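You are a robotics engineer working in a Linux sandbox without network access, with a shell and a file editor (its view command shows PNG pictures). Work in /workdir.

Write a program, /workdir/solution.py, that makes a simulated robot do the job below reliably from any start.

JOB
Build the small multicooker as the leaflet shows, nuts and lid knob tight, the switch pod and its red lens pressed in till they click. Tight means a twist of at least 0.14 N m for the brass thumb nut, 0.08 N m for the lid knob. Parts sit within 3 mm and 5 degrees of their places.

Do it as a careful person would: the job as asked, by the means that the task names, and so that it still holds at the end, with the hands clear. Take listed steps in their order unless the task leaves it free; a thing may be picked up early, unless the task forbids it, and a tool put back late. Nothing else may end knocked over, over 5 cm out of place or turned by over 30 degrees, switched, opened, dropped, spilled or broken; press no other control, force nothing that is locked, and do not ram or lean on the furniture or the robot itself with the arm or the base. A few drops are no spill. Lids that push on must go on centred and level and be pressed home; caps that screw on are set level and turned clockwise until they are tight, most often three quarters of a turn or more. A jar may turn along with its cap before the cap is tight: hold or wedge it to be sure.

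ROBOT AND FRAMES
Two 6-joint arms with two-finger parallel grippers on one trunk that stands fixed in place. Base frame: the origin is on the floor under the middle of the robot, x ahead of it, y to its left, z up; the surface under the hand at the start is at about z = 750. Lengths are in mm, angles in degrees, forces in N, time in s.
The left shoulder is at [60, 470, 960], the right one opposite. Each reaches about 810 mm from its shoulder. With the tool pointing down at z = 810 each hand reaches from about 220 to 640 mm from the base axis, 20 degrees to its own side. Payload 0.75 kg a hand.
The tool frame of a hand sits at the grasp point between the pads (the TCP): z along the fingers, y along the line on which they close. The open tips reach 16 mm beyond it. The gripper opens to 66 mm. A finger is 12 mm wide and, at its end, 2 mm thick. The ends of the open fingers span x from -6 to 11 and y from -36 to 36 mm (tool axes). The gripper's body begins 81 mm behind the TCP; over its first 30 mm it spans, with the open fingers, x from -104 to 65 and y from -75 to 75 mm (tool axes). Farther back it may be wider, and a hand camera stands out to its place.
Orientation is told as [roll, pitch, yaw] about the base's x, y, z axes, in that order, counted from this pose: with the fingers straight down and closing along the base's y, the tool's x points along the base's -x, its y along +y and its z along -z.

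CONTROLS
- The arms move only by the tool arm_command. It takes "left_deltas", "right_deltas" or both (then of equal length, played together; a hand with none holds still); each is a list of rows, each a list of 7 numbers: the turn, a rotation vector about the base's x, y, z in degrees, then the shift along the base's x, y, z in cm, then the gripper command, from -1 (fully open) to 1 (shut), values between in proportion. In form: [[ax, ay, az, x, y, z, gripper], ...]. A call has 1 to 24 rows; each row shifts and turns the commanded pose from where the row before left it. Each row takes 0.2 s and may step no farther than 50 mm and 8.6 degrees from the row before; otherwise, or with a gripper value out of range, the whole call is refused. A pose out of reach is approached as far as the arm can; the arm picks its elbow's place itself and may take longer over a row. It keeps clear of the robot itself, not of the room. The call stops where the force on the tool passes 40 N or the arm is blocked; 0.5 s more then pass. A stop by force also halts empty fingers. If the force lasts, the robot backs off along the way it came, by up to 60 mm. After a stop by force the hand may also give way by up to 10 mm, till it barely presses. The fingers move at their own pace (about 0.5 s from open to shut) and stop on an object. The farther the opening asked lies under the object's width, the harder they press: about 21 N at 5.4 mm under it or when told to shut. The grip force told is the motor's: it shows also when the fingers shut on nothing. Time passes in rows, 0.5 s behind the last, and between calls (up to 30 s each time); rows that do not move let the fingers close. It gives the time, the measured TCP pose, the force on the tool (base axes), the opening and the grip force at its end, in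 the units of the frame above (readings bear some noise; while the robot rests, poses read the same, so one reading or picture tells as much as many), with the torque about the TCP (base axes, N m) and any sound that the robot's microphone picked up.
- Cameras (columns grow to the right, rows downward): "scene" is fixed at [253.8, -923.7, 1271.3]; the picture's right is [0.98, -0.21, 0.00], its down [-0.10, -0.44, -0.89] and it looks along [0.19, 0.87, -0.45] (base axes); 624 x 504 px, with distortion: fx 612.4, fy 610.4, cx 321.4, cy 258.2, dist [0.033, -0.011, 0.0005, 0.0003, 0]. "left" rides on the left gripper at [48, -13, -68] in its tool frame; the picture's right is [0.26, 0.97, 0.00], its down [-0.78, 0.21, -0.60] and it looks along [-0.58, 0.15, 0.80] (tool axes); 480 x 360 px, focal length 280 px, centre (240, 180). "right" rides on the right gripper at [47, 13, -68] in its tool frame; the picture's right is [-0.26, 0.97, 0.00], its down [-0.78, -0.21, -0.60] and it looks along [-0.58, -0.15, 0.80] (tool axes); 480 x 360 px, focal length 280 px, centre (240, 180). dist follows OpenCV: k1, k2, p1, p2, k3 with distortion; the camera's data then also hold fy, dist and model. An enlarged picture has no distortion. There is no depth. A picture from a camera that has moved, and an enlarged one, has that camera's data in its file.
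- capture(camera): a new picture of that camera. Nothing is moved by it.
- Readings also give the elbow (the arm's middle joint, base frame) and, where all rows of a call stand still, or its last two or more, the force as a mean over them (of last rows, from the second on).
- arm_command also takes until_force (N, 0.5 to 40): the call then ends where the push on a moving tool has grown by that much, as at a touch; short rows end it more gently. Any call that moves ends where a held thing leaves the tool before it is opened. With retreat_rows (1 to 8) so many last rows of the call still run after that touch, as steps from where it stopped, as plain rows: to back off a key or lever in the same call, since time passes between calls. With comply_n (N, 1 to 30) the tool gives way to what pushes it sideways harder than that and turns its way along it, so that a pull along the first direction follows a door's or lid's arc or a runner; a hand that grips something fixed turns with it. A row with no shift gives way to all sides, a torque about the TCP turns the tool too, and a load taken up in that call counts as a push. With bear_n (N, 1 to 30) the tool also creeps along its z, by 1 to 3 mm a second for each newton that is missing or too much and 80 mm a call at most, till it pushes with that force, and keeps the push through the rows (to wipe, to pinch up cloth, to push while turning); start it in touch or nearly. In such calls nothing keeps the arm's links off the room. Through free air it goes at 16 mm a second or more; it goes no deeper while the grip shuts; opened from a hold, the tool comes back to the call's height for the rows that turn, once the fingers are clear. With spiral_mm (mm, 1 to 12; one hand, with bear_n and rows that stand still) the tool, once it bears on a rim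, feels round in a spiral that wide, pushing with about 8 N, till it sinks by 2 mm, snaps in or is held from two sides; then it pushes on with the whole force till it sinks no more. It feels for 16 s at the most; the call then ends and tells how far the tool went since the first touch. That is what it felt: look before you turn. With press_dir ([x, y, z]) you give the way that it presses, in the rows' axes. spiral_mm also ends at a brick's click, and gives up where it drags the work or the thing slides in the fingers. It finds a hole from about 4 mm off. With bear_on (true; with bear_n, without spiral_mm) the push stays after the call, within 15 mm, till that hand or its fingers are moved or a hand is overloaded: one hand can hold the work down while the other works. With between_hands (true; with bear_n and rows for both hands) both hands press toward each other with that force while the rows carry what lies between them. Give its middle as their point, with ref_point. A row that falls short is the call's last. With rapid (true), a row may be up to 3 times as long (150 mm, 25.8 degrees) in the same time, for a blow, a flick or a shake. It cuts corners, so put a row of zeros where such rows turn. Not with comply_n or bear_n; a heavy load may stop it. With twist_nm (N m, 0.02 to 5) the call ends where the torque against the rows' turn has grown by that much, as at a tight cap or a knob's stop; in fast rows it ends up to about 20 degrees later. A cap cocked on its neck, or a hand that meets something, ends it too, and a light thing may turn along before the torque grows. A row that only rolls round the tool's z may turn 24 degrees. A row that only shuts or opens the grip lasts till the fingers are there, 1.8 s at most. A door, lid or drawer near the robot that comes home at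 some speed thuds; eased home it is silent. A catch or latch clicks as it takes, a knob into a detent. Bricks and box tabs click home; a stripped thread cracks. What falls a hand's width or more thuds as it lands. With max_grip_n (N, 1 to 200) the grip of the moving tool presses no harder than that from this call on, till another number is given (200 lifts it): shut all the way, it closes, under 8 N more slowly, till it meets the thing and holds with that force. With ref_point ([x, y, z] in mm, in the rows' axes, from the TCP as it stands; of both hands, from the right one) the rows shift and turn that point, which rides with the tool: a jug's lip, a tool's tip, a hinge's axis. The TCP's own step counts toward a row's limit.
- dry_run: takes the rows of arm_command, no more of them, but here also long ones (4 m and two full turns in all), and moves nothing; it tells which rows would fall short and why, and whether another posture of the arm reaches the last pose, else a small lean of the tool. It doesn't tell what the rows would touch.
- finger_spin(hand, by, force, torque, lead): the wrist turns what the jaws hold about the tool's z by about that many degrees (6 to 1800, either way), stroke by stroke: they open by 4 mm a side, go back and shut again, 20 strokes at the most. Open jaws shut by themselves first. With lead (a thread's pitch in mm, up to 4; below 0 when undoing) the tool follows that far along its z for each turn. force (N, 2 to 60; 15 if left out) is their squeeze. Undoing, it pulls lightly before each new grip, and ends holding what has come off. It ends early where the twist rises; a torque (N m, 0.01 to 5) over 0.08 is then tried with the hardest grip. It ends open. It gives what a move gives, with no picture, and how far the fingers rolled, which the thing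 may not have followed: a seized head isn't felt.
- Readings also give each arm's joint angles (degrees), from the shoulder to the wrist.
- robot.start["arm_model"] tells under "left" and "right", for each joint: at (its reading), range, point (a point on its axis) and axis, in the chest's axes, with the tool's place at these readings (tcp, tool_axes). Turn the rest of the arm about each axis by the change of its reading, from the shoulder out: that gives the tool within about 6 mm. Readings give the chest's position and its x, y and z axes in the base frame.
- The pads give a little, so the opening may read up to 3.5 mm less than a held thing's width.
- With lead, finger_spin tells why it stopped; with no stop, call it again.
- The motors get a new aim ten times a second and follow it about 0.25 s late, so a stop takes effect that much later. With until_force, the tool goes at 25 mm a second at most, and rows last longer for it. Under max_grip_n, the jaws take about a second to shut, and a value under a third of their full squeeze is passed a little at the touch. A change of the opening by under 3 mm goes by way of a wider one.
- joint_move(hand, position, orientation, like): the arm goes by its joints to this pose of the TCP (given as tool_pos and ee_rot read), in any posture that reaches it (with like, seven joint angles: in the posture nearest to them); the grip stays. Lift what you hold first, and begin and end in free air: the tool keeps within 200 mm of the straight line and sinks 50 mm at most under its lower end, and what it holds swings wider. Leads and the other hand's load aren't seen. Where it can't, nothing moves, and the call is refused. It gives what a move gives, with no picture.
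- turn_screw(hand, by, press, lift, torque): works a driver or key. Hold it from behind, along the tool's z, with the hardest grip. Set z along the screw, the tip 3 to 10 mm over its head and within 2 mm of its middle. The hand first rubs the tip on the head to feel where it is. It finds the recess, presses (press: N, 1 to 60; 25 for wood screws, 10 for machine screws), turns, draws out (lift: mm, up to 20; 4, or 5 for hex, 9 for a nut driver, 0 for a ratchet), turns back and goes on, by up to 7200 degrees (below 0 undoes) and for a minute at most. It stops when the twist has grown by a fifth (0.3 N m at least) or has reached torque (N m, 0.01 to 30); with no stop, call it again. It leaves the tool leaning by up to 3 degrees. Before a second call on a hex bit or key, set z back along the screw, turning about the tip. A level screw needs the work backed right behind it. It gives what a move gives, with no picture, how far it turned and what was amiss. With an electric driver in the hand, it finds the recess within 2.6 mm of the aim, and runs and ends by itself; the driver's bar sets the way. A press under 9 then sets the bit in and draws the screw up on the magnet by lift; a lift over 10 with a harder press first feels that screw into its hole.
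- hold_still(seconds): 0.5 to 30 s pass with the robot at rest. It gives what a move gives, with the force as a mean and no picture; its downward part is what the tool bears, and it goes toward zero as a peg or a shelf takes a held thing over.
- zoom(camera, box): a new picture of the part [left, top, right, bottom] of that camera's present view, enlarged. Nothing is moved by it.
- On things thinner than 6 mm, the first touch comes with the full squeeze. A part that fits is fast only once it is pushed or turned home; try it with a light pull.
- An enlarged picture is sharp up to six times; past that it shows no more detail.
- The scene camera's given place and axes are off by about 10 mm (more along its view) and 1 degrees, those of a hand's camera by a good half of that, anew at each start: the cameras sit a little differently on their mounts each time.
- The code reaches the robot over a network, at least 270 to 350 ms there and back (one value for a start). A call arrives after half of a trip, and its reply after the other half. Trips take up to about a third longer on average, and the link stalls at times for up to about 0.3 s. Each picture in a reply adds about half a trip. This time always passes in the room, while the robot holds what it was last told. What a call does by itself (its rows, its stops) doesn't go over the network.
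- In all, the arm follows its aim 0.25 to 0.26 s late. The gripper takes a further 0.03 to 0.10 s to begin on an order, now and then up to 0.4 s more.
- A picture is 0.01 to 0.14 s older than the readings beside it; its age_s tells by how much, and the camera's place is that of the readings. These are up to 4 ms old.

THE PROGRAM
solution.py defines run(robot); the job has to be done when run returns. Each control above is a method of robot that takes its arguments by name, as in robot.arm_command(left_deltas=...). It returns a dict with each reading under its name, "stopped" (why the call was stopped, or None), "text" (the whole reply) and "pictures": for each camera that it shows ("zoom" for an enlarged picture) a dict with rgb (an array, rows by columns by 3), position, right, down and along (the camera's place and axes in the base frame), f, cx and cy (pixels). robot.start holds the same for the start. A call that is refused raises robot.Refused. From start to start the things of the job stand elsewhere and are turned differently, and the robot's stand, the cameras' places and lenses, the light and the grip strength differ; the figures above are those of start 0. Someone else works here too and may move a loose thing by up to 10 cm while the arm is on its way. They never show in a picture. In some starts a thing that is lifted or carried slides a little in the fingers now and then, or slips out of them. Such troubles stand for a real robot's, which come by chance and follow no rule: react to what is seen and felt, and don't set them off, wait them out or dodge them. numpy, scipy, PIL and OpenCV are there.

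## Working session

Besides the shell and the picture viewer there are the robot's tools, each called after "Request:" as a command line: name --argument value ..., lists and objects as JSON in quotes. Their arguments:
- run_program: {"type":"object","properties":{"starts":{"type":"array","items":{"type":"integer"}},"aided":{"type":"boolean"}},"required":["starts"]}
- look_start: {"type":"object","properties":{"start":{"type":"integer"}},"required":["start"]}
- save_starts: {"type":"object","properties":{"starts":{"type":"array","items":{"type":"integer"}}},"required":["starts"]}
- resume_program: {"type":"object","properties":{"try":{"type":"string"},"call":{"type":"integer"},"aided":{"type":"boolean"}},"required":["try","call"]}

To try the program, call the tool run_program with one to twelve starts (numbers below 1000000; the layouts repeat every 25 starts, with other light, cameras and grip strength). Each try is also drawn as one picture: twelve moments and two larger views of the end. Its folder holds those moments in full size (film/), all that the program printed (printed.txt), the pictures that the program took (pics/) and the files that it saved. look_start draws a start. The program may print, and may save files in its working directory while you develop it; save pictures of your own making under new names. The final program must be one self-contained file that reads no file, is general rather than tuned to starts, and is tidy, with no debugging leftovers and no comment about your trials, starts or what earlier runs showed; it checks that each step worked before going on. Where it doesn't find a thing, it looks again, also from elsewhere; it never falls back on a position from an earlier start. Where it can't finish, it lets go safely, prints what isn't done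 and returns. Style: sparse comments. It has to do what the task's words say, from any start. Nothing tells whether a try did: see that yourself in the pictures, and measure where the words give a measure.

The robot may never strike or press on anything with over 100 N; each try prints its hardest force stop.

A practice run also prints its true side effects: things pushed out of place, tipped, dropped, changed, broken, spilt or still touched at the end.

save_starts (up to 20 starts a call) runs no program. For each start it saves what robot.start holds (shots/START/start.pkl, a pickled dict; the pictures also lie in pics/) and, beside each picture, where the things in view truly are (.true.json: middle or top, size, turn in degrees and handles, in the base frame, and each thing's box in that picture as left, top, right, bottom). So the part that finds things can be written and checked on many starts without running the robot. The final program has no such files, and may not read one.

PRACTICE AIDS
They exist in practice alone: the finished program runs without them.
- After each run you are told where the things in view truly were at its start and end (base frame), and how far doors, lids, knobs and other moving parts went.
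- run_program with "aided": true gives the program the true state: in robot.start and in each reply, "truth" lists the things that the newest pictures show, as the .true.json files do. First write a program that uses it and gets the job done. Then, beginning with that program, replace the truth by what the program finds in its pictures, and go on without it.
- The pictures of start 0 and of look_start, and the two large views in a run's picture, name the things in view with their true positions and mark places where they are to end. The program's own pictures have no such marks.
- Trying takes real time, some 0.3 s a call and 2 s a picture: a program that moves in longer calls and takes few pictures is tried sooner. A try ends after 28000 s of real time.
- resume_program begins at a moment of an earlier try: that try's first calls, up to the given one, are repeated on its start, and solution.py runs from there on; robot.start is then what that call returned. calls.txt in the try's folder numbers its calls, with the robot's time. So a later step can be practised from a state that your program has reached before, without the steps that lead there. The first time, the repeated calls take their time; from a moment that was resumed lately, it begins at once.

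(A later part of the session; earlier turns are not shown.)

```bash
cd /workdir && cat src/a_geom.py src/b_calib.py src/c_solids.py
```

```text
"""Builds the small multicooker with two arms, guided by the hand cameras."""
import functools
import itertools
import re

import cv2
import numpy as np
from scipy.spatial import ConvexHull
from scipy.spatial.transform import Rotation

MAT_Z, TABLE_Z = 762.0, 750.0
EX, EY, EZ = np.eye(3)


# ---------------------------------------------------------------- poses

def rot(axis, degrees):
    """Rotation matrices about x (0), y (1) or z (2), for one angle or an array of them."""
    a = np.radians(degrees)
    i, j = (axis + 1) % 3, (axis + 2) % 3
    R = np.zeros(np.shape(a) + (3, 3))
    R[..., axis, axis] = 1
    R[..., i, i] = R[..., j, j] = np.cos(a)
    R[..., j, i] = np.sin(a)
    R[..., i, j] = -np.sin(a)
    return R


def rotvec(degrees):
    return cv2.Rodrigues(np.radians(np.asarray(degrees, float)))[0]


def turn_of(R):
    return Rotation.from_matrix(R).as_rotvec(degrees=True)


def turn_to(a, b):
    """The least turn that brings the direction a to b."""
    return rotvec(unit(np.cross(a, b)) * np.degrees(np.arctan2(norm(np.cross(a, b)), a @ b)))


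def pose(p=(0, 0, 0), R=np.eye(3)):
    p = np.asarray(p, float)
    T = np.zeros(np.broadcast_shapes(p.shape[:-1], R.shape[:-2]) + (4, 4))
    T[..., :3, :3], T[..., :3, 3], T[..., 3, 3] = R, p, 1
    return T


def inv(T):
    R = np.swapaxes(T[..., :3, :3], -1, -2)
    return pose(-(R @ T[..., :3, 3:])[..., 0], R)


def apply(T, points):
    return np.asarray(points, float) @ np.swapaxes(T[..., :3, :3], -1, -2) + (
        T[..., None, :3, 3] if T.ndim > 2 else T[:3, 3])


def shifted(T, offset):
    return pose(T[..., :3, 3] + offset, T[..., :3, :3])


def nudged(T, step, pivot=None):
    """T turned by step[:3] (degrees) about the pivot, then shifted by step[3:]."""
    pivot = T[:3, 3] if pivot is None else pivot
    R = rotvec(step[:3])
    return pose(R @ (T[:3, 3] - pivot) + pivot + step[3:], R @ T[:3, :3])


def gap(A, B):
    """The turn and the shift that lead from A to B."""
    return np.r_[turn_of(B[:3, :3] @ A[:3, :3].T), B[:3, 3] - A[:3, 3]]


def norm(v):
    return np.sqrt(np.einsum("...k,...k->...", v, v))


def unit(v):
    return v / np.maximum(norm(v), 1e-9)[..., None]


def wrap(degrees, period=360.0):
    return (degrees + period / 2) % period - period / 2


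def heading(v):
    return np.degrees(np.arctan2(v[..., 1], v[..., 0]))


def tilt_of(T):
    return np.degrees(np.arccos(np.clip(T[..., 2, 2], -1, 1)))


def tool_axes(yaw, lean=0.0):
    """Fingers down, closing across the heading `yaw`, their tips leaning that way by `lean`."""
    return rot(2, yaw) @ rot(1, 180.0 - np.asarray(lean, float))


# ---------------------------------------------------------------- kinematics

UPPER, UPPER_BEND, FORE, HAND = 305.94, 11.31, 300.0, 199.7
JOINT_LOW = np.array([-170, -100, 16, -165, 10, -170.0])
JOINT_HIGH = np.array([170, 70, 170, 165, 122, 170.0])


class Chain:
    """The six joints of one arm; the left one is the mirror image of the right."""

    def __init__(self, side, shoulder):
        self.side, self.shoulder = side, np.asarray(shoulder, float)

    def links(self, q):
        q = np.moveaxis(np.asarray(q, float), -1, 0)
        waist = rot(2, self.side * q[0])
        fore = waist @ rot(1, q[1] + q[2])
        elbow = self.shoulder + UPPER * (waist @ rot(1, q[1] + UPPER_BEND))[..., 2]
        wrist = elbow + FORE * fore[..., 2]
        rolled = fore @ rot(2, self.side * q[3])
        R = rolled @ rot(1, q[4]) @ rot(2, self.side * q[5])
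        return waist, fore, rolled, elbow, wrist, pose(wrist + HAND * R[..., 2], R)

    def forward(self, q):
        return self.links(q)[-1]

    def inverse(self, T):
        """Joint angles for the tool poses T; an arm too short gets an elbow angle under its limit."""
        R = T[..., :3, :3]
        d = T[..., :3, 3] - HAND * R[..., 2] - self.shoulder
        reach = norm(d)
        bend = np.arccos(np.clip((reach ** 2 - UPPER ** 2 - FORE ** 2) / (2 * UPPER * FORE), -1, 1))
        upper = np.arctan2(norm(d[..., :2]), d[..., 2]) - np.arctan2(FORE * np.sin(bend), UPPER + FORE * np.cos(bend))
        waist, lift, elbow = heading(d), np.degrees(upper) - UPPER_BEND, np.degrees(bend) + UPPER_BEND
        M = np.swapaxes(rot(2, waist) @ rot(1, lift + elbow), -1, -2) @ R
        roll, spin = heading(M[..., :, 2]), np.degrees(np.arctan2(M[..., 2, 1], -M[..., 2, 0]))
        return np.stack([self.side * waist, lift, elbow, self.side * roll, tilt_of(M), self.side * spin], -1)

    def jacobian(self, q, point):
        """Turn (degrees) and shift of `point` (mm) per degree of each joint, and the joints' load."""
        waist, fore, rolled, elbow, wrist, T = self.links(q)
        axes = np.array([self.side * EZ, waist[:, 1], waist[:, 1], self.side * fore[:, 2], rolled[:, 1],
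                         self.side * T[:3, 2]])
        pivots = np.array([self.shoulder, self.shoulder, elbow, wrist, wrist, wrist])
        masses = [(0.8, (self.shoulder + elbow) / 2, 2), (0.8, (elbow + wrist) / 2, 3), (0.9, wrist + 80 * T[:3, 2], 6)]
        load = sum(-0.00981 * m * (np.arange(6) < n) * np.sum(np.cross(c - pivots, EZ) * axes, 1) for m, c, n in masses)
        return np.c_[axes, np.radians(np.cross(axes, point - pivots))].T, load


# ---------------------------------------------------------------- pictures and self-calibration

GRID = 50.0
MOUNTS = {"left": pose([47.5, -12.6, -68.4], rot(2, 75.17) @ rot(0, -36.66)),
          "right": pose([47.1, 12.4, -67.1], rot(2, 104.83) @ rot(0, -36.66))}


def sample(image, uv):
    """Bilinear values of the image at picture coordinates of any shape."""
    flat = np.asarray(uv, np.float32).reshape(-1, 2) - 0.5
    count, width = len(flat), 4096
    if count == 0:
        return np.zeros(np.shape(uv)[:-1] + image.shape[2:], np.float32)
    if count > width:
        flat = np.r_[flat, np.zeros((-count % width, 2), np.float32)]
    out = cv2.remap(image, flat.reshape(-1, min(count, width), 2), None, cv2.INTER_LINEAR,
                    borderMode=cv2.BORDER_REPLICATE)
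    return out.reshape((-1,) + image.shape[2:])[:count].reshape(np.shape(uv)[:-1] + image.shape[2:])


def blur(image, sigma):
    return cv2.GaussianBlur(image, (0, 0), sigma)


def mat_pixels(rgb):
    r, g, b = np.moveaxis(np.log(blur(rgb, 1.0) + 4), -1, 0)
    return (b - r > 0.22) & (b - g > 0.08) & (g - r > 0.06) & (b > 3.8)


def grid_marks(rgb):
    """Points on the faint lines of the mat, and the lines' directions there."""
    mat = cv2.erode(mat_pixels(rgb).astype(np.uint8), np.ones((9, 9), np.uint8), borderValue=0) > 0
    if mat.sum() < 1500:
        return np.zeros((0, 2)), np.zeros((0, 2))
    gy, gx = np.gradient(blur(np.log(rgb.sum(2) + 20), 1.4))
    gxy, gxx = np.gradient(gx)
    gyy = np.gradient(gy, axis=0)
    a, b = blur((gyy - gxx) / 2, 1.2), blur(-gxy, 1.2)
    angle = 0.5 * np.arctan2(b, a)
    nx, ny = np.cos(angle), np.sin(angle)
    ridge = -(gxx * nx * nx + 2 * gxy * nx * ny + gyy * ny * ny)
    floor = max(2.5 * np.percentile(np.abs(ridge[mat]), 60), 4e-4)
    rows, cols = np.nonzero(mat & (ridge > floor) & (np.hypot(a, b) > 0.3 * ridge) & (np.abs(gx * nx + gy * ny) < 1.3 * ridge))
    at, across = np.c_[cols, rows] + 0.5, np.c_[nx[rows, cols], ny[rows, cols]]
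    mid, low, high = ridge[rows, cols], sample(ridge, at - across), sample(ridge, at + across)
    peak = (mid > low) & (mid >= high)
    at = at[peak] + across[peak] * (0.5 * (low - high)[peak] / (low - 2 * mid + high)[peak])[:, None]
    return at, across[peak][:, ::-1] * [-1, 1]


def fit_grid(rays, line_rays, f, camera, spread, lines_at):
    """Fits the camera's pose to the mat's grid, given the covariance `spread` of the guess `camera`.

    Returns the step from the guess, the information that the grid holds about it and the count of
    points that agree, or None. The shift is known only up to whole squares.
    """
    def hits(T, directions):
        w = directions @ T[:3, :3].T
        depth = (MAT_Z - T[2, 3]) / np.minimum(w[:, 2], -1e-3)
        return w * depth[:, None], depth

    def errors(step):
        T = nudged(camera, step)
        arm, depth = hits(T, rays)
        off = wrap((arm + T[:3, 3])[index, axis] - lines_at[axis], GRID)
        slope = np.eye(3)[axis] - np.outer(arm[index, axis] / arm[:, 2], EZ)
        scale = f / depth / norm(slope)
        return off, scale, np.c_[np.radians(np.cross(arm, slope)), slope] * scale[:, None]

    arm, depth = hits(camera, rays)
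    course = heading(hits(camera, line_rays)[0] - arm)
    loose = np.sqrt(np.diag(spread)[:3]).max() > 0.8
    keep = (np.abs(wrap(course, 90)) < (16 if loose else 10)) & (depth < 450)
    axis = (np.abs(wrap(course, 180)) < 45).astype(int)
    keep &= loose | (np.abs(wrap(arm[:, :2] + camera[:2, 3] - lines_at, GRID))[np.arange(len(arm)), axis] < 5 + depth / 80)
    rays, axis, index = rays[keep], axis[keep], np.arange(keep.sum())
    if min(np.sum(axis == 0), np.sum(axis == 1)) < 25:
        return None
    prior, best = np.diag(1 / np.diag(spread) * [1, 1, 1, not loose, not loose, 1]), None
    for turn in itertools.product(*[(0, -4, 4) if loose else (0,)] * 3):
        step = np.r_[turn, 0, 0, 0.0]
        phase = np.exp(2j * np.pi * errors(step)[0] / GRID)
        step[3:5] = [-np.angle(phase[axis == k].sum()) * GRID / (2 * np.pi) * loose for k in (0, 1)]
        for width in (12, 8, 6, 4, 3, 2, 1.5, 1, 0.7, 0.5, 0.4, 0.4)[0 if loose else 3:]:
            off, scale, J = errors(step)
            weight = 0.25 / (width ** 2 + (off * scale) ** 2) / (1 + (off * scale / (4 * width)) ** 4)
            info = J.T @ (J * weight[:, None])
            step -= np.linalg.solve(info + prior + 1e-6 * np.eye(6), J.T @ (weight * off * scale) + prior @ step)
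        agree = np.abs(off * scale) < 0.8
        if min(agree[axis == 0].sum(), agree[axis == 1].sum()) > 20 and (best is None or agree.sum() > best[2]):
            best = step, info, int(agree.sum())
    return best if best and best[2] > max(70, 0.35 * len(rays)) else None


class Calibration:
    """Learns, from the grid, how far the joints and cameras of both arms truly lie from their readings.

    Each arm has six joint offsets, four sags under load and five mount errors; the last two
    values tell where the grid's lines lie.
    """
    PRIOR = np.diag(np.square([0.7, 0.6, 0.6, 2.5, 2.5, 3, 0.1, 0.2, 0.5, 0.5, 0.6, 0.6, 5, 5, 5] * 2 + [40, 40]))
    SLOP = np.diag(np.square([0.17, 0.17, 0.12, 0.6, 0.6, 0.6]))

    def __init__(self, chains):
        self.chains = chains
        self.x, self.P = np.zeros(32), self.PRIOR

    @staticmethod
    def span(hand):
        return slice(0, 15) if hand == "left" else slice(15, 30)

    def joint_errors(self, hand, q):
        x = self.x[self.span(hand)]
        return x[:6] + np.r_[0, x[6:10], 0] * self.chains[hand].jacobian(q, np.zeros(3))[1]

    def mount(self, hand):
        x = self.x[self.span(hand)]
        return nudged(MOUNTS[hand], np.r_[x[10:12], 0, x[12:]])

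    def tool(self, hand, q):
        return self.chains[hand].forward(q + self.joint_errors(hand, q))

    def camera(self, hand, q):
        """The camera's pose at the readings q, and how it depends on the values learnt."""
        tool = self.tool(hand, q)
        camera = tool @ self.mount(hand)
        J, load = self.chains[hand].jacobian(q + self.joint_errors(hand, q), camera[:3, 3])
        H = np.zeros((6, 32))
        H[:, self.span(hand)] = np.c_[J, (J * load)[:, 1:5], np.kron(np.eye(2), tool[:3, :3])[:, [0, 1, 3, 4, 5]]]
        H[3, 30] = H[4, 31] = -1
        return camera, H

    def measure(self, hand, q, picture, slop):
        """The pose that the grid gives the camera, up to whole squares, and its covariance."""
        camera, H = self.camera(hand, q)
        at, along = grid_marks(picture["rgb"].astype(np.float32))
        rays, line_rays = (np.c_[(uv - [picture["cx"], picture["cy"]]) / picture["f"], np.ones(len(uv))]
                           for uv in (at, at + along))
        fit = fit_grid(rays, line_rays, picture["f"], camera, H @ self.P @ H.T + slop, self.x[30:])
        if fit is None:
            return None
        return (shifted(nudged(camera, fit[0]), np.r_[-self.x[30:], 0]),
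                np.linalg.inv(fit[1] + np.diag([0.04] * 3 + [1e-3] * 3)))

    def options(self, hand, q, measured, noise):
        """For each way to count the squares: its cost, the camera's pose and what it would teach."""
        camera, H = self.camera(hand, q)
        step = gap(camera, shifted(measured, np.r_[self.x[30:], 0]))
        step[3:5] = wrap(step[3:5], GRID)
        gate = np.linalg.inv(H @ self.P @ H.T + noise)
        gain = self.P @ H.T @ gate
        steps = [step + np.r_[0, 0, 0, i, j, 0] * GRID for i in (-1, 0, 1) for j in (-1, 0, 1)]
        return sorted(((s @ gate @ s, s, self.x + gain @ s, self.P - gain @ H @ self.P) for s in steps),
                      key=lambda option: option[0])

    def begin(self, shots):
        """Calibrates from the first pictures (hand, readings, picture), trying how their squares may count."""
        self.x, self.P = np.zeros(32), self.PRIOR
        seen = [(hand, q) + fit for hand, q, picture in shots for fit in [self.measure(hand, q, picture, self.SLOP)] if fit]
        beam = [(0.0, self.x, self.P, [])]
        for hand, q, measured, noise in sorted(seen, key=lambda s: np.trace(s[3])):
            grown = [(cost + 40, x, P, used) for cost, x, P, used in beam]
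            for cost, self.x, self.P, used in beam:
                grown += [(cost + c, x, P, used + [(hand, q, measured, noise)])
                          for c, _, x, P in self.options(hand, q, measured, noise + 3 * self.SLOP)[:4]]
            beam = sorted(grown, key=lambda b: b[0])[:30]
        _, self.x, _, used = beam[0]
        for _ in range(3):
            info = np.linalg.inv(self.PRIOR)
            pull = -info @ self.x
            for hand, q, measured, noise in used:
                H, weight = self.camera(hand, q)[1], np.linalg.inv(noise + self.SLOP)
                info += H.T @ weight @ H
                pull += H.T @ weight @ self.options(hand, q, measured, noise + self.SLOP)[0][1]
            self.P = np.linalg.inv(info)
            self.x = self.x + self.P @ pull
        self.P = self.P - self.P[:, 30:] @ np.linalg.solve(self.P[30:, 30:], self.P[30:])
        return {hand: sum(u[0] == hand for u in used) for hand in self.chains}

    def pin(self, hand, shift):
        """Takes in that the hand's camera sits this far from where it was believed to."""
        H = np.eye(32)[self.span(hand)][12:]
        gain = self.P @ H.T @ np.linalg.inv(H @ self.P @ H.T + 0.04 * np.eye(3))
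        self.x, self.P = self.x + gain @ shift, self.P - gain @ H @ self.P

    def locate(self, hand, q, picture, learn):
        """The true pose of the camera that took the picture, or None where too little grid shows."""
        slop = self.SLOP * (1 if learn else 6)
        fit = self.measure(hand, q, picture, slop)
        if fit is None:
            return None
        camera, H = self.camera(hand, q)
        spread = H @ self.P @ H.T + slop
        cost, step, x, P = self.options(hand, q, fit[0], fit[1] + slop)[0]
        if cost > 80:
            return None
        if learn and cost < 30:
            self.x, self.P = x, P
        return nudged(camera, spread @ np.linalg.solve(spread + fit[1], step))


# ---------------------------------------------------------------- solids

def ring_points(radius, z, count):
    a = np.radians((np.arange(count) + 0.5) * 360 / count)
    return np.c_[radius * np.cos(a), radius * np.sin(a), np.full(count, z)]


class Turned:
    """A piece with the cross-section `profile` (radius, height; anticlockwise) about an upright axis.

    A corner given with a third number is rounded by that radius.
    """

    def __init__(self, colour, profile, at=(0, 0)):
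        self.colour, self.profile, self.at = colour, profile, np.r_[at, 0.0]
        corners, sharp = [], []
        for before, corner, after in zip(profile[-1:] + profile[:-1], profile, profile[1:] + profile[:1]):
            p = np.array(corner[:2], float)
            a, b = unit(np.array(before[:2]) - p), unit(np.array(after[:2]) - p)
            if len(corner) == 3:
                corners += [p + corner[2] * a, p + 0.29 * corner[2] * (a + b), p + corner[2] * b]
                sharp += [False, True, False]
            else:
                corners.append(p)
                sharp.append(a @ b > -0.85)
        self.start = np.array(corners)
        self.run = np.roll(self.start, -1, 0) - self.start
        self.normal = unit(self.run[:, ::-1] * [1, -1])
        self.faces = 2 * self.start[:, 0] + self.run[:, 0] > 0
        low, high, radius = self.start[:, 1].min(), self.start[:, 1].max(), self.start[:, 0].max()
        self.centre, self.radius = self.at + EZ * (low + high) / 2, np.hypot(radius, (high - low) / 2)
        self.spacing = np.clip(radius / 6, 0.8, 4)
        edges, skin = [], []
        for k, (r, z) in enumerate(self.start):
            if r > 0:
                count = int(2 * np.pi * r / self.spacing) + 4
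                out = ring_points(1, 0, count)
                sides = [out * n[0] + EZ * n[1] for n in self.normal[[k - 1, k]]]
                edges.append(np.c_[self.at + ring_points(r, z, count), np.cross(EZ, out) * 2 * np.pi * r / count,
                                   sides[0], sides[1], np.full(count, sharp[k])])
            for r, z in self.stations(k, 2 * self.spacing) if self.faces[k] and norm(self.run[k]) > 1.5 else ():
                count = int(np.pi * r / self.spacing) + 3
                skin.append(np.c_[self.at + ring_points(r, z, count),
                                  ring_points(self.normal[k, 0], self.normal[k, 1], count)])
        self.edges, self.skin = np.vstack(edges), np.vstack(skin)
        self.flanks = np.array([np.r_[p, self.run[k] / len(ps), self.normal[k]] for k in np.nonzero(self.faces)[0]
                                for ps in [self.stations(k, self.spacing)] for p in ps if self.normal[k, 0] > 0.1])

    def moved(self, offset):
        return Turned(self.colour, [(r, z + offset[2], *rounded) for r, z, *rounded in self.profile], (self.at + offset)[:2])

    def stations(self, k, spacing):
        count = int(norm(self.run[k]) / spacing) + 1
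        return self.start[k] + self.run[k] * ((np.arange(count) + 0.5) / count)[:, None]

    def limbs(self, eye):
        """Where the sight grazes the curved faces: points, their runs and normals."""
        e = eye - self.at
        r, z, dr, dz, nr, nz = np.tile(self.flanks.T, 2)
        cosine = (r + (z - e[2]) * nz / nr) / max(np.hypot(e[0], e[1]), 1e-6)
        a = np.arctan2(e[1], e[0]) + np.repeat([1, -1], len(self.flanks)) * np.arccos(np.clip(cosine, -1, 1))
        c, s = np.cos(a), np.sin(a)
        return np.array([r * c + self.at[0], r * s + self.at[1], z, dr * c, dr * s, dz, nr * c, nr * s, nz]).T[np.abs(cosine) < 1]

    def blocks(self, points, eye):
        p, d = (points - self.at)[:, None], (eye - points)[:, None]
        (r0, z0), (dr, dz) = self.start[self.faces].T, self.run[self.faces].T
        dz = np.where(np.abs(dz) < 0.01, 0.01, dz)
        u, v = r0 + (p[..., 2] - z0) * dr / dz, d[..., 2] * dr / dz
        a = np.sum(d[..., :2] ** 2, -1) - v * v
        b = np.sum(d[..., :2] * p[..., :2], -1) - u * v
        square = b * b - a * (np.sum(p[..., :2] ** 2, -1) - u * u)
        t = (-b + np.array([1, -1])[:, None, None] * np.sqrt(np.abs(square))) / (a + 1e-12)
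        share = (p[..., 2] + t * d[..., 2] - z0) / dz
        return np.any((square > 0) & (t > 0) & (t < 1) & (share >= 0) & (share <= 1), axis=(0, 2))

    def distance(self, points):
        p = points - self.at
        r, z = norm(p[:, :2])[:, None] - self.start[:, 0], p[:, 2:] - self.start[:, 1]
        dr, dz = self.run.T
        t = np.clip((r * dr + z * dz) / (dr * dr + dz * dz + 1e-9), 0, 1)
        nearest = np.sqrt(((r - t * dr) ** 2 + (z - t * dz) ** 2)[:, self.faces].min(1))
        crossings = ((z < 0) != (z < dz)) & (r < dr * z / np.where(dz == 0, 1, dz))
        return np.where(crossings.sum(1) % 2, -nearest, nearest)


class Block:
    """A convex piece with flat sides, given by its corners."""

    def __init__(self, colour, corners, creases=True):
        self.colour, self.corners = colour, np.asarray(corners, float)
        hull = ConvexHull(self.corners)
        self.planes = np.unique(hull.equations.round(5), axis=0)
        self.low, self.high = self.corners.min(0), self.corners.max(0)
        self.centre, self.radius = (self.low + self.high) / 2, norm(self.high - self.low) / 2
        spacing = np.clip(self.radius / 12, 1, 2.5)
        edges, skin = [], []
        for k, (face, others) in enumerate(zip(hull.simplices, hull.neighbors)):
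            normal, ends = hull.equations[k, :3], self.corners[face]
            for i, other in enumerate(others):
                a, b, beside = ends[i - 1], ends[i - 2], hull.equations[other, :3]
                count = int(norm(b - a) / spacing) + 1
                if other > k and normal @ beside < 0.9999:
                    edges += [np.r_[a + (b - a) * (j + 0.5) / count, (b - a) / count, normal, beside,
                                    creases and normal @ beside < 0.85] for j in range(count)]
            count = int(norm(np.cross(ends[1] - ends[0], ends[2] - ends[0])) / (10 * spacing ** 2) + 0.7)
            for j in range(count):
                u, v = np.sqrt((j + 0.5) / count), (0.5 + 0.618 * j) % 1
                skin.append(np.r_[np.array([1 - u, u * v, u * (1 - v)]) @ ends, normal])
        self.edges, self.skin = np.array(edges), np.reshape(skin, (-1, 6))

    def moved(self, offset):
        return Block(self.colour, self.corners + offset)

    def limbs(self, eye):
        return np.zeros((0, 9))

    def blocks(self, points, eye):
        height = points @ self.planes[:, :3].T + self.planes[:, 3]
        rate = (eye - points) @ self.planes[:, :3].T + 1e-12
        t = -height / rate
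        return np.where(rate < 0, t, 0).max(1).clip(0) < np.where(rate > 0, t, 1).min(1).clip(None, 1)

    def distance(self, points):
        outside = norm(np.maximum(np.maximum(self.low - points, points - self.high), 0))
        height = (points @ self.planes[:, :3].T + self.planes[:, 3]).max(1)
        return np.where(outside > 0, np.maximum(outside, height), height)


def box(colour, xs, ys, zs, turn=0.0, creases=True):
    return Block(colour, np.array(list(itertools.product(xs, ys, zs))) @ rot(2, turn).T, creases)


def walls(colour, xs, ys, zs, thickness):
    """The four walls of an open box with these outer measures."""
    inner = (ys[0] + thickness, ys[1] - thickness)
    return [box(colour, (xs[0], xs[0] + thickness), ys, zs), box(colour, (xs[1] - thickness, xs[1]), ys, zs),
            box(colour, xs, (ys[0], inner[0]), zs), box(colour, xs, (inner[1], ys[1]), zs)]


class Shape:
    """A rigid union of pieces."""

    def __init__(self, *pieces):
        self.pieces = pieces
        edges = np.vstack([p.edges for p in pieces])
        self.points = np.vstack([edges[:, :3]] + [p.skin[:, :3] for p in pieces])
        self.centre = (self.points.min(0) + self.points.max(0)) / 2
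        self.radius = norm(self.points - self.centre).max()
        signs = np.array([(1, 1), (1, -1), (-1, 1)])
        free = np.array([self.distance(edges[:, :3] + 0.15 * (a * edges[:, 6:9] + b * edges[:, 9:12])) > 0
                         for a, b in signs])
        sharp = edges[:, 12] > 0
        edges[sharp, 6:12] *= np.repeat(signs[free.argmax(0)], 3, 1)[sharp]
        self.edges = np.c_[edges, free.sum(0) - 2][np.where(sharp, free.sum(0) % 2 == 1, free[0])]
        self.skin = np.vstack([p.skin for p in pieces])
        self.colours = np.concatenate([np.full(len(p.skin), p.colour) for p in pieces])

    def distance(self, points, within=np.inf):
        """Signed distances of the points; those over `within` may be told as that."""
        found = np.zeros(len(points)) + within
        for piece in self.pieces:
            near = np.nonzero(norm(points - piece.centre) < piece.radius + within)[0]
            if len(near):
                found[near] = np.minimum(found[near], piece.distance(points[near]))
        return found

    def blocks(self, points, eye):
        """Which of the points this shape hides from the eye."""
        hidden, sight = np.zeros(len(points), bool), unit(points - eye)
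        for piece in self.pieces:
            along = sight @ (piece.centre - eye)
            near = np.nonzero(~hidden & (np.sum((piece.centre - eye) ** 2) - along ** 2 < piece.radius ** 2))[0]
            if len(near):
                hidden[near] = piece.blocks(points[near], eye)
        return hidden

    def lines(self, eye, up, most, framed):
        """The edges and limbs that show from the eye, of those that are `framed`.

        Each has a point, its run, a point just off the surface and, for a crease, the way in which
        it gets brighter: faces that look upward are the lighter ones.
        """
        e = self.edges
        facing = [np.sum((eye - e[:, :3]) * e[:, k:k + 3], 1) > 0 for k in (6, 9)]
        apart = e[:, 6:9] - e[:, 9:12]
        lighter = apart * (e[:, 13] * (apart @ up) * facing[0] * facing[1])[:, None]
        found = np.c_[e[:, :6], unit(e[:, 6:9] + e[:, 9:12]), lighter][(facing[0] != facing[1]) | (facing[0] & (e[:, 12] > 0))]
        found = np.vstack([found] + [np.c_[limbs, 0 * limbs[:, :3]] for p in self.pieces for limbs in [p.limbs(eye)]])
        found = found[framed(found[:, :3])]
        stride = len(found) // most + 1
        found = found[::stride] * np.repeat([1, stride, 1, 1], 3)
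        found[:, 6:9] = found[:, :3] + 0.25 * found[:, 6:9]
        return found[~self.blocks(found[:, 6:9], eye)]
```

```bash
cd /workdir && cat src/d_view.py src/e_rig.py
```

```text
# ---------------------------------------------------------------- fitting shapes to pictures

BLUE, WOOD, BRASS, RED, PINK, GREEN, PALE, STEEL, DARK, TABLE = range(10)
# For each colour, against the mat's: log(r/g), log(b/g) and log(g), then their spreads.
TINTS = np.array([
    (0, 0, -0.2, 0.035, 0.035, 0.4), (0.38, -0.48, 0, 0.07, 0.11, 0.5), (0.4, -0.95, 0, 0.13, 0.24, 0.7),
    (1.1, -0.24, -0.6, 0.25, 0.14, 0.6), (0.56, -0.11, -0.3, 0.15, 0.06, 0.7), (-0.1, -0.28, 0.1, 0.11, 0.06, 0.7),
    (0.21, -0.22, 0.4, 0.05, 0.045, 0.5), (0.19, -0.18, 0.1, 0.045, 0.035, 0.7), (0.24, -0.2, -0.8, 0.08, 0.06, 0.45),
    (0.275, -0.265, 0, 0.025, 0.028, 0.2)], np.float32)


class View:
    """A picture and the pose of its camera; `white` is the mat's colour as that camera sees it."""

    def __init__(self, picture, camera, white=None):
        self.rgb, self.camera, self.back, self.white = picture["rgb"], camera, inv(camera), white
        self.f, self.middle = picture["f"], np.array([picture["cx"], picture["cy"]])
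        smooth = blur(self.rgb.astype(np.float32), 0.8)
        self.gy, self.gx = np.gradient(smooth, axis=(0, 1))
        self.faint = 1.2 + 0.012 * blur(smooth.mean(2), 2.0)
        self.free = cv2.copyMakeBorder(np.ones(np.array(self.faint.shape) - 6, np.uint8), 3, 3, 3, 3, cv2.BORDER_CONSTANT)
        self.fields, self.colours, self.hiders = {}, None, []

    def cover(self, points, mask=None):
        """Marks the outline of the points as hidden."""
        hull = cv2.convexHull(np.clip(self.project(points) - 0.5, -2e4, 2e4).round().astype(np.int32))
        cv2.fillConvexPoly(self.free if mask is None else mask, hull, 0)

    def likeness(self, colour, uv):
        """How much more the picture looks like this colour at these places than like the mat or the table."""
        if self.colours is None:
            r, g, b = np.moveaxis(np.log(cv2.pyrDown(self.rgb) + np.float32(4)) - np.float32(self.white), -1, 0)
            odds = [np.exp(-0.5 * sum(((v - t[k]) / t[k + 3]) ** 2 for k, v in enumerate((r - g, b - g, g)))) for t in TINTS]
            self.colours = [(255 * o / (o + (k != BLUE) * 2 * (odds[BLUE] + odds[TABLE]) + 0.06)).astype(np.uint8)
                            for k, o in enumerate(odds)]
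        return sample(self.colours[colour], uv / 2 + 0.25) / 255.0

    def project(self, points):
        p = apply(self.back, points)
        return p[..., :2] * (self.f / np.maximum(p[..., 2:], 1.0)) + self.middle

    def rays(self, uv):
        return np.concatenate([(uv - self.middle) / self.f, np.ones(uv.shape[:-1] + (1,))], -1) @ self.camera[:3, :3].T

    def on_plane(self, uv, z):
        d = self.rays(uv)
        return self.camera[:3, 3] + d * ((z - self.camera[2, 3]) / np.minimum(d[..., 2], -1e-3))[..., None]

    def frames(self, uv):
        return sample(self.free, uv) > 0

    def shows(self, points, others=()):
        shown = self.frames(self.project(points))
        sight = points[shown] - self.camera[:3, 3]
        far, sight = norm(sight).max(initial=0), unit(sight)
        for shape, T in list(others) + self.hiders:
            centre = apply(T, shape.centre) - self.camera[:3, 3]
            if centre @ centre - min((sight @ centre).max(initial=0), far) ** 2 > shape.radius ** 2 + max(norm(centre) - far, 0) * far * 2:
                continue
            back = inv(T)
            eye, index = apply(back, self.camera[:3, 3]), np.nonzero(shown)[0]
            shown[index] = ~shape.blocks(apply(back, points[index]), eye)
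        return shown

    def lines(self, shape, T, others=(), most=500):
        """Those of the shape's lines, in its own frame, that this picture shows."""
        found = shape.lines(apply(inv(T), self.camera[:3, 3]), T[2, :3], most,
                            lambda points: self.frames(self.project(apply(T, points))))
        return found[self.shows(apply(T, found[:, 6:9]), others)]

    def scale(self, point):
        return self.f / max((point - self.camera[:3, 3]) @ self.camera[:3, 2], 20.0)

    def field(self, level):
        """Harmonics of the edges' directions, spread over about 2 ** level pixels."""
        if level not in self.fields:
            a, b = np.sum(self.gx ** 2 - self.gy ** 2, 2), np.sum(2 * self.gx * self.gy, 2)
            size, angle = np.hypot(a, b), np.arctan2(b, a)
            rows, cols = np.indices(size.shape)
            at, across = np.dstack([cols, rows]) + 0.5, np.dstack([np.cos(angle / 2), np.sin(angle / 2)])
            crest = (size >= sample(size, at + across)) & (size >= sample(size, at - across))
            strength = crest * size / (size + (2 * self.faint) ** 2)
            waves = np.dstack([wave(k * angle) * strength for k in (1, 2) for wave in (np.cos, np.sin)])
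            for k in range(5):
                waves = cv2.pyrDown(waves) if k > 1 else waves.astype(np.float32)
                self.fields[k] = blur(waves, (1.0, 2.0, 1.9, 1.9, 1.9)[k]) * (1.25 * 2 ** k)
        return self.fields[level]

    def support(self, lines, T, offsets, level):
        """For T shifted by each offset, the length of the lines that lies on edges; and their whole length."""
        points = apply(T, lines[:, :3])
        run = self.project(points + lines[:, 3:6] @ T[:3, :3].T) - self.project(points)
        angle, length = 2 * np.arctan2(run[:, 0], -run[:, 1]), norm(run)
        p = np.float32(apply(self.back, points)) + np.float32(offsets @ self.camera[:3, :3])[:, None]
        uv = p[..., :2] * (np.float32(self.f) / np.maximum(p[..., 2:], 1)) + np.float32(self.middle)
        waves = sample(self.field(level), (uv - 0.5) / 2 ** max(level - 1, 0) + 0.5)
        agree = np.einsum("onk,kn->on", waves, np.float32([wave(k * angle) for k in (1, 2) for wave in (np.cos, np.sin)]))
        return np.minimum(agree, 1) @ length, length.sum()

    def probe(self, lines, T, pivot, reach):
        """Looks across the lines for edges: the edges' offsets and strengths, how the lines move with T and with the shape's size, their lengths."""
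        points = apply(T, lines[:, :3])
        uv = self.project(points)
        run = self.project(apply(T, lines[:, :3] + lines[:, 3:6])) - uv
        across = unit(run)[:, ::-1] * [1, -1]
        steps = np.arange(-np.ceil(reach) - 1, np.ceil(reach) + 1.1, 0.7)
        at = uv[:, None] + steps[:, None] * across[:, None]
        gx, gy, (nx, ny) = sample(self.gx, at), sample(self.gy, at), across.T[:, :, None, None]
        rise = gx * nx + gy * ny
        size, askew = norm(rise), norm(gx * ny - gy * nx)
        lighter = np.sign(np.sum((self.project(apply(T, lines[:, :3] + lines[:, 9:])) - uv) * across, 1))
        contrary = (rise[:, 1:-1].sum(2) * (lighter * (norm(lines[:, 9:]) > 0.5))[:, None]) < 0
        low, mid, high = size[:, :-2], size[:, 1:-1], size[:, 2:]
        crest = (mid > low) & (mid >= high) & (askew[:, 1:-1] < 0.5 * mid)
        offsets = steps[1:-1] + 0.35 * (low - high) / np.minimum(low - 2 * mid + high, -1e-6) * crest
        strength = crest * mid / sample(self.faint, uv)[:, None]
        strength = np.where(contrary, np.minimum(0.2 * strength, 0.7), strength)
        best = np.argsort(-strength, 1)[:, :5]
        local = apply(self.back, points)
        slope = np.c_[across, -np.sum(across * local[:, :2], 1) / local[:, 2]] * (self.f / local[:, 2:]) @ self.camera[:3, :3].T
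        return (np.take_along_axis(offsets, best, 1), np.take_along_axis(strength, best, 1),
                np.c_[np.radians(np.cross(points - pivot, slope)), slope, np.sum(slope * (points - points.mean(0)), 1)], norm(run))


class Fit:
    """A pose found for a shape, its covariance, the share of its lines that lie on edges and their length in pixels."""

    def __init__(self, T, spread, share, length):
        self.T, self.spread, self.share, self.length = T, spread, share, length


def refine(shape, views, T, guess, spread, others=(), reach=1.5):
    """Draws the pose T onto the edges within `reach` mm, held by the covariance `spread` about `guess`."""
    prior = np.diag([0] * 6 + [(shape.radius / 0.2) ** 2])
    prior[:6, :6] = np.linalg.inv(spread)
    for wide in (reach, reach / 2, 0.0):
        parts = []
        for view in views:
            lines, scale = view.lines(shape, T, others), view.scale(apply(T, shape.centre))
            if len(lines) > 3:
                floor = np.hypot(0.55, 0.1 * scale)
                width = min(max(0.6 * wide * scale, floor), 12)
                parts.append(view.probe(lines, T, T[:3, 3], 2.5 * width) + (np.tile([width, floor], (len(lines), 1)),))
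        if not parts:
            return Fit(T, spread, 0.0, 0.0)
        offsets, strength, J, lengths, widths = (np.concatenate(p) for p in zip(*parts))
        clear = strength ** 2 / (strength ** 2 + 2)
        appeal = clear * np.sqrt(strength / (strength.max(1, keepdims=True) + 1e-6))
        weight = np.minimum(lengths / (6 * widths[:, 1]), 1)
        step, off = np.zeros(7), np.r_[gap(guess, T), 0]
        for shrink in (1, 1, 0.8, 0.6, 0.5, 0.5):
            width = np.maximum(widths[:, 0] * shrink, widths[:, 1])
            miss = offsets - (J @ step)[:, None]
            near = np.exp(-0.5 * (miss / width[:, None]) ** 2)
            belief = appeal * near / (np.sum(appeal * near, 1, keepdims=True) + 0.15) * (weight / width ** 2)[:, None]
            info = J.T @ (J * belief.sum(1)[:, None])
            step += np.linalg.solve(info + prior, J.T @ np.sum(belief * miss, 1) - prior @ (off + step))
        T = nudged(T, step[:6])
        hit = np.max(clear * np.exp(-0.25 * (miss / widths[:, 1:]) ** 2), 1)
        share, length = np.sum(hit * lengths) / lengths.sum(), lengths.sum()
    return Fit(T, np.linalg.inv(info + prior)[:6, :6], share, length)


def snap(shape, views, T, spread, others, reach):
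    """Refines the pose T first within `reach`, then finely."""
    return refine(shape, views, refine(shape, views, T, T, spread, others, reach).T, T, spread, others, 1.0)


def spread_of(turn, shift, R=np.eye(3)):
    """A pose's covariance from its turns and shifts about and along the axes R."""
    axes = np.kron(np.eye(2), R)
    return axes @ np.diag(np.square(np.r_[np.broadcast_to(turn, 3), np.broadcast_to(shift, 3)])) @ axes.T


# ---------------------------------------------------------------- the arms

PLAY = np.array([0.26, 0.73, 0.48, 0.12, 0.1, 0.33])
SAG = np.array([0, 0.17, 0.115, 0, 0, 0])
NOISE = np.array([0.12, 0.2, 0.3, 0.35, 0.5, 0.4])
FULL_OPEN = 66.0


class Hand:
    """One arm. Poses given to it and told by it are true ones, not readings.

    `aim` is where the joints would come to rest but for their friction, which acts like play.
    """

    def __init__(self, rig, name):
        self.rig, self.name = rig, name
        self.chain = rig.cal.chains[name]
        self.read(rig.robot.start)
        self.aim, self.lessons = self.q, 0
        self.drift = np.eye(4)
        self.width = FULL_OPEN
        self.held = self.hold = self.taken = self.grip = None

    def read(self, reply):
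        roll, pitch, yaw = reply[self.name + "_ee_rot"]
        told = pose(reply[self.name + "_tool_pos"], rot(2, yaw) @ rot(1, pitch) @ rot(0, roll) @ rot(1, 180))
        angles = np.delete(reply[self.name + "_joint angles"], 2)
        T, trust = self.chain.forward(angles), np.array([1, 1, 1, 0.1, 0.1, 0.1])
        J = self.chain.jacobian(angles, T[:3, 3])[0]
        self.q = angles + np.linalg.solve(J.T * trust @ J + np.eye(6), J.T * trust @ gap(T, told))
        self.opening = reply[self.name + "_opening"]
        self.force = np.array(reply.get(self.name + "_mean force", reply[self.name + "_contact_force"]))
        self.spin, self.twist = self.chain.side * self.q[5], -T[:3, 2] @ reply[self.name + "_wrist_torque"]

    def tool_at(self, q):
        return self.drift @ self.chain.forward(q + self.rig.cal.joint_errors(self.name, q.reshape(-1, 6)[-1]))

    @property
    def tool(self):
        return self.tool_at(self.q)

    @property
    def camera(self):
        return self.tool @ self.rig.cal.mount(self.name)

    @property
    def gripping(self):
        return self.opening > max(self.grip.width - 6, 0.4 * self.grip.width)

    def readings_for(self, T):
        """The joint readings at which the tool truly has the poses T."""
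        q = self.chain.inverse(inv(self.drift) @ T)
        return q - self.rig.cal.joint_errors(self.name, q.reshape(-1, 6)[-1])

    def reaches(self, T, spare=0.0):
        q = self.readings_for(T)
        return np.all((q > JOINT_LOW + spare) & (q < JOINT_HIGH - spare), axis=-1)

    def track(self, goal, start=None, step=45.0, straight=False):
        """Joint readings, one for each row, from `start` to the true pose `goal`."""
        q0 = self.q if start is None else start
        share = np.linspace(0, 1, 25)[:, None]
        if straight:
            origin = self.tool_at(q0)
            whole = gap(origin, goal) * share
            turns = Rotation.from_rotvec(whole[:, :3], degrees=True).as_matrix()
            way = self.readings_for(pose(origin[:3, 3] + whole[:, 3:], turns @ origin[:3, :3]))
            way += (1 - share) * (q0 - way[0])
        else:
            way = q0 + share * (self.readings_for(goal) - q0)
        poses = self.chain.forward(way)
        turns = Rotation.from_matrix(poses[1:, :3, :3] @ np.swapaxes(poses[:-1, :3, :3], 1, 2)).magnitude()
        cost = np.maximum(norm(np.diff(poses[:, :3, 3], axis=0)) / step, np.degrees(turns) / min(7.2, 1 + step / 3))
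        cost = np.r_[0, np.cumsum(cost + 1e-6)]
        marks = np.linspace(0, cost[-1], int(np.ceil(cost[-1])) + 1)[1:]
        return np.stack([np.interp(marks, cost, way[:, j]) for j in range(6)], -1)

    def steadied(self, way, point):
        """The way with those of the big joints at rest that would hardly turn; the others keep `point` on course."""
        still = np.r_[np.abs(way - self.q).max(0)[:3] < [0.13, 0.2, 0.12], [False] * 3]
        J = self.chain.jacobian(way[-1], point)[0] * np.array([0.8, 0.8, 0.8, 1, 1, 0.6])[:, None]
        skipped = (way - self.q) * still
        return way - skipped + skipped @ (np.linalg.pinv(J * ~still) @ J).T

    def command(self, aim):
        return self.chain.forward(aim - SAG * self.chain.jacobian(aim, EZ)[1])

    def rows_for(self, way):
        """Rows that lead the joints along `way`, each joint's play being taken up as it turns."""
        aim, at, rows = self.aim, self.q, []
        last = self.command(aim)
        for q in way:
            moved = np.abs(q - at) > 0.03
            aim, at = np.where(moved, q + PLAY * np.sign(q - at), aim), np.where(moved, q, at)
            step = gap(last, self.command(aim))
            parts = int(max(norm(step[:3]) / 8.5, norm(step[3:]) / 49.5)) + 1
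            rows += [self.row(step / parts)] * parts
            last = nudged(last, step)
        return rows, aim, at

    def row(self, step=np.zeros(6)):
        return [float(v) for v in (*step[:3], *step[3:] / 10, 1 - 2 * self.width / FULL_OPEN)]


class Rig:
    """The robot: moves the hands and takes pictures."""

    def __init__(self, robot):
        self.robot = robot
        model = robot.start["arm_model"]
        chest = np.round(robot.start["chest position"])
        self.cal = Calibration({name: Chain(side, chest + model[name]["point"][1])
                                for name, side in (("left", -1), ("right", 1))})
        self.hands = [Hand(self, name) for name in ("left", "right")]
        self.reply, self.sounds = robot.start, []

    @property
    def latched(self):
        return bool(self.sounds) and self.sounds[-1] != "pop"

    def take(self, reply):
        self.reply = reply
        self.sounds += re.findall("snap|click|pop", str(reply.get("heard")))
        for hand in self.hands:
            if hand.name + "_tool_pos" in reply:
                hand.read(reply)
        return reply

    def send(self, rows, **options):
        """Plays the rows of each hand; returns why that was cut short, or None."""
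        count = max(len(r) for r in rows.values())
        rows = {hand: r + [hand.row()] * (count - len(r)) for hand, r in rows.items()}
        for first in range(0, count, 24):
            self.take(self.robot.arm_command(**{hand.name + "_deltas": r[first:first + 24] for hand, r in rows.items()},
                                             **options))
            if self.reply["stopped"]:
                for hand in rows:
                    hand.aim, hand.lessons = hand.q, 0
                return self.reply["stopped"]
        return None

    def follow(self, ways, rest=1, touching=False, **options):
        """Leads each hand along its joint readings; unless it may be touching something, learns from where it ends."""
        plans = {hand: hand.rows_for(way) for hand, way in ways.items()}
        stopped = self.send({hand: plan[0] + [hand.row()] * rest for hand, plan in plans.items()}, **options)
        for hand, (_, aim, at) in plans.items():
            if not stopped:
                hand.lessons += not touching
                gain, miss = max(0.15, 1 / (hand.lessons + 0.3)), np.clip(hand.q - at, -1.5, 1.5)
                lesson = gain * miss + 0.8 * (1 - gain) * (miss - np.clip(miss, -NOISE, NOISE))
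                hand.aim = aim if touching else aim + lesson * (np.abs(aim - hand.aim) > 0.01)
        return stopped

    def line(self, hand, goal, step=12.0, point=None, **options):
        way = hand.track(goal, step=step, straight=True)
        return self.follow({hand: hand.steadied(way, apply(goal, 12 * EZ) if point is None else point)}, **options)

    def roll(self, hand, to, pace, **options):
        """Turns the last joint alone, clockwise toward greater angles."""
        by = to - hand.chain.side * hand.aim[5]
        count = int(abs(by) / pace) + 1
        stopped = self.send({hand: [hand.row(np.r_[hand.command(hand.aim)[:3, 2] * by / count, 0, 0, 0])] * count}, **options)
        if not stopped:
            hand.aim = np.r_[(hand.aim if hand.held else hand.q)[:5], hand.chain.side * to]
        return stopped

    def set_fingers(self, hand, width, slack=False):
        """Sets the opening; with `slack`, first takes all strain out of the arm."""
        rows = []
        if slack:
            rows, hand.aim = [hand.row(gap(hand.command(hand.aim), hand.command(hand.q)))], hand.q
        hand.width = float(np.clip(width, 0, FULL_OPEN))
        return self.send({hand: rows + [hand.row()]})

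    def shoot(self, hand, box=None):
        if box is None:
            return self.take(self.robot.capture(camera=hand.name))["pictures"][hand.name]
        return self.take(self.robot.zoom(camera=hand.name, box=[float(v) for v in box]))["pictures"]["zoom"]

    def locate(self, hand, picture, learn=True):
        """Corrects the hand's pose by the grid in the picture; tells whether that could be done."""
        camera = self.cal.locate(hand.name, hand.q, picture, learn)
        if camera is not None:
            hand.drift = camera @ inv(self.cal.camera(hand.name, hand.q)[0])
        return camera is not None
```

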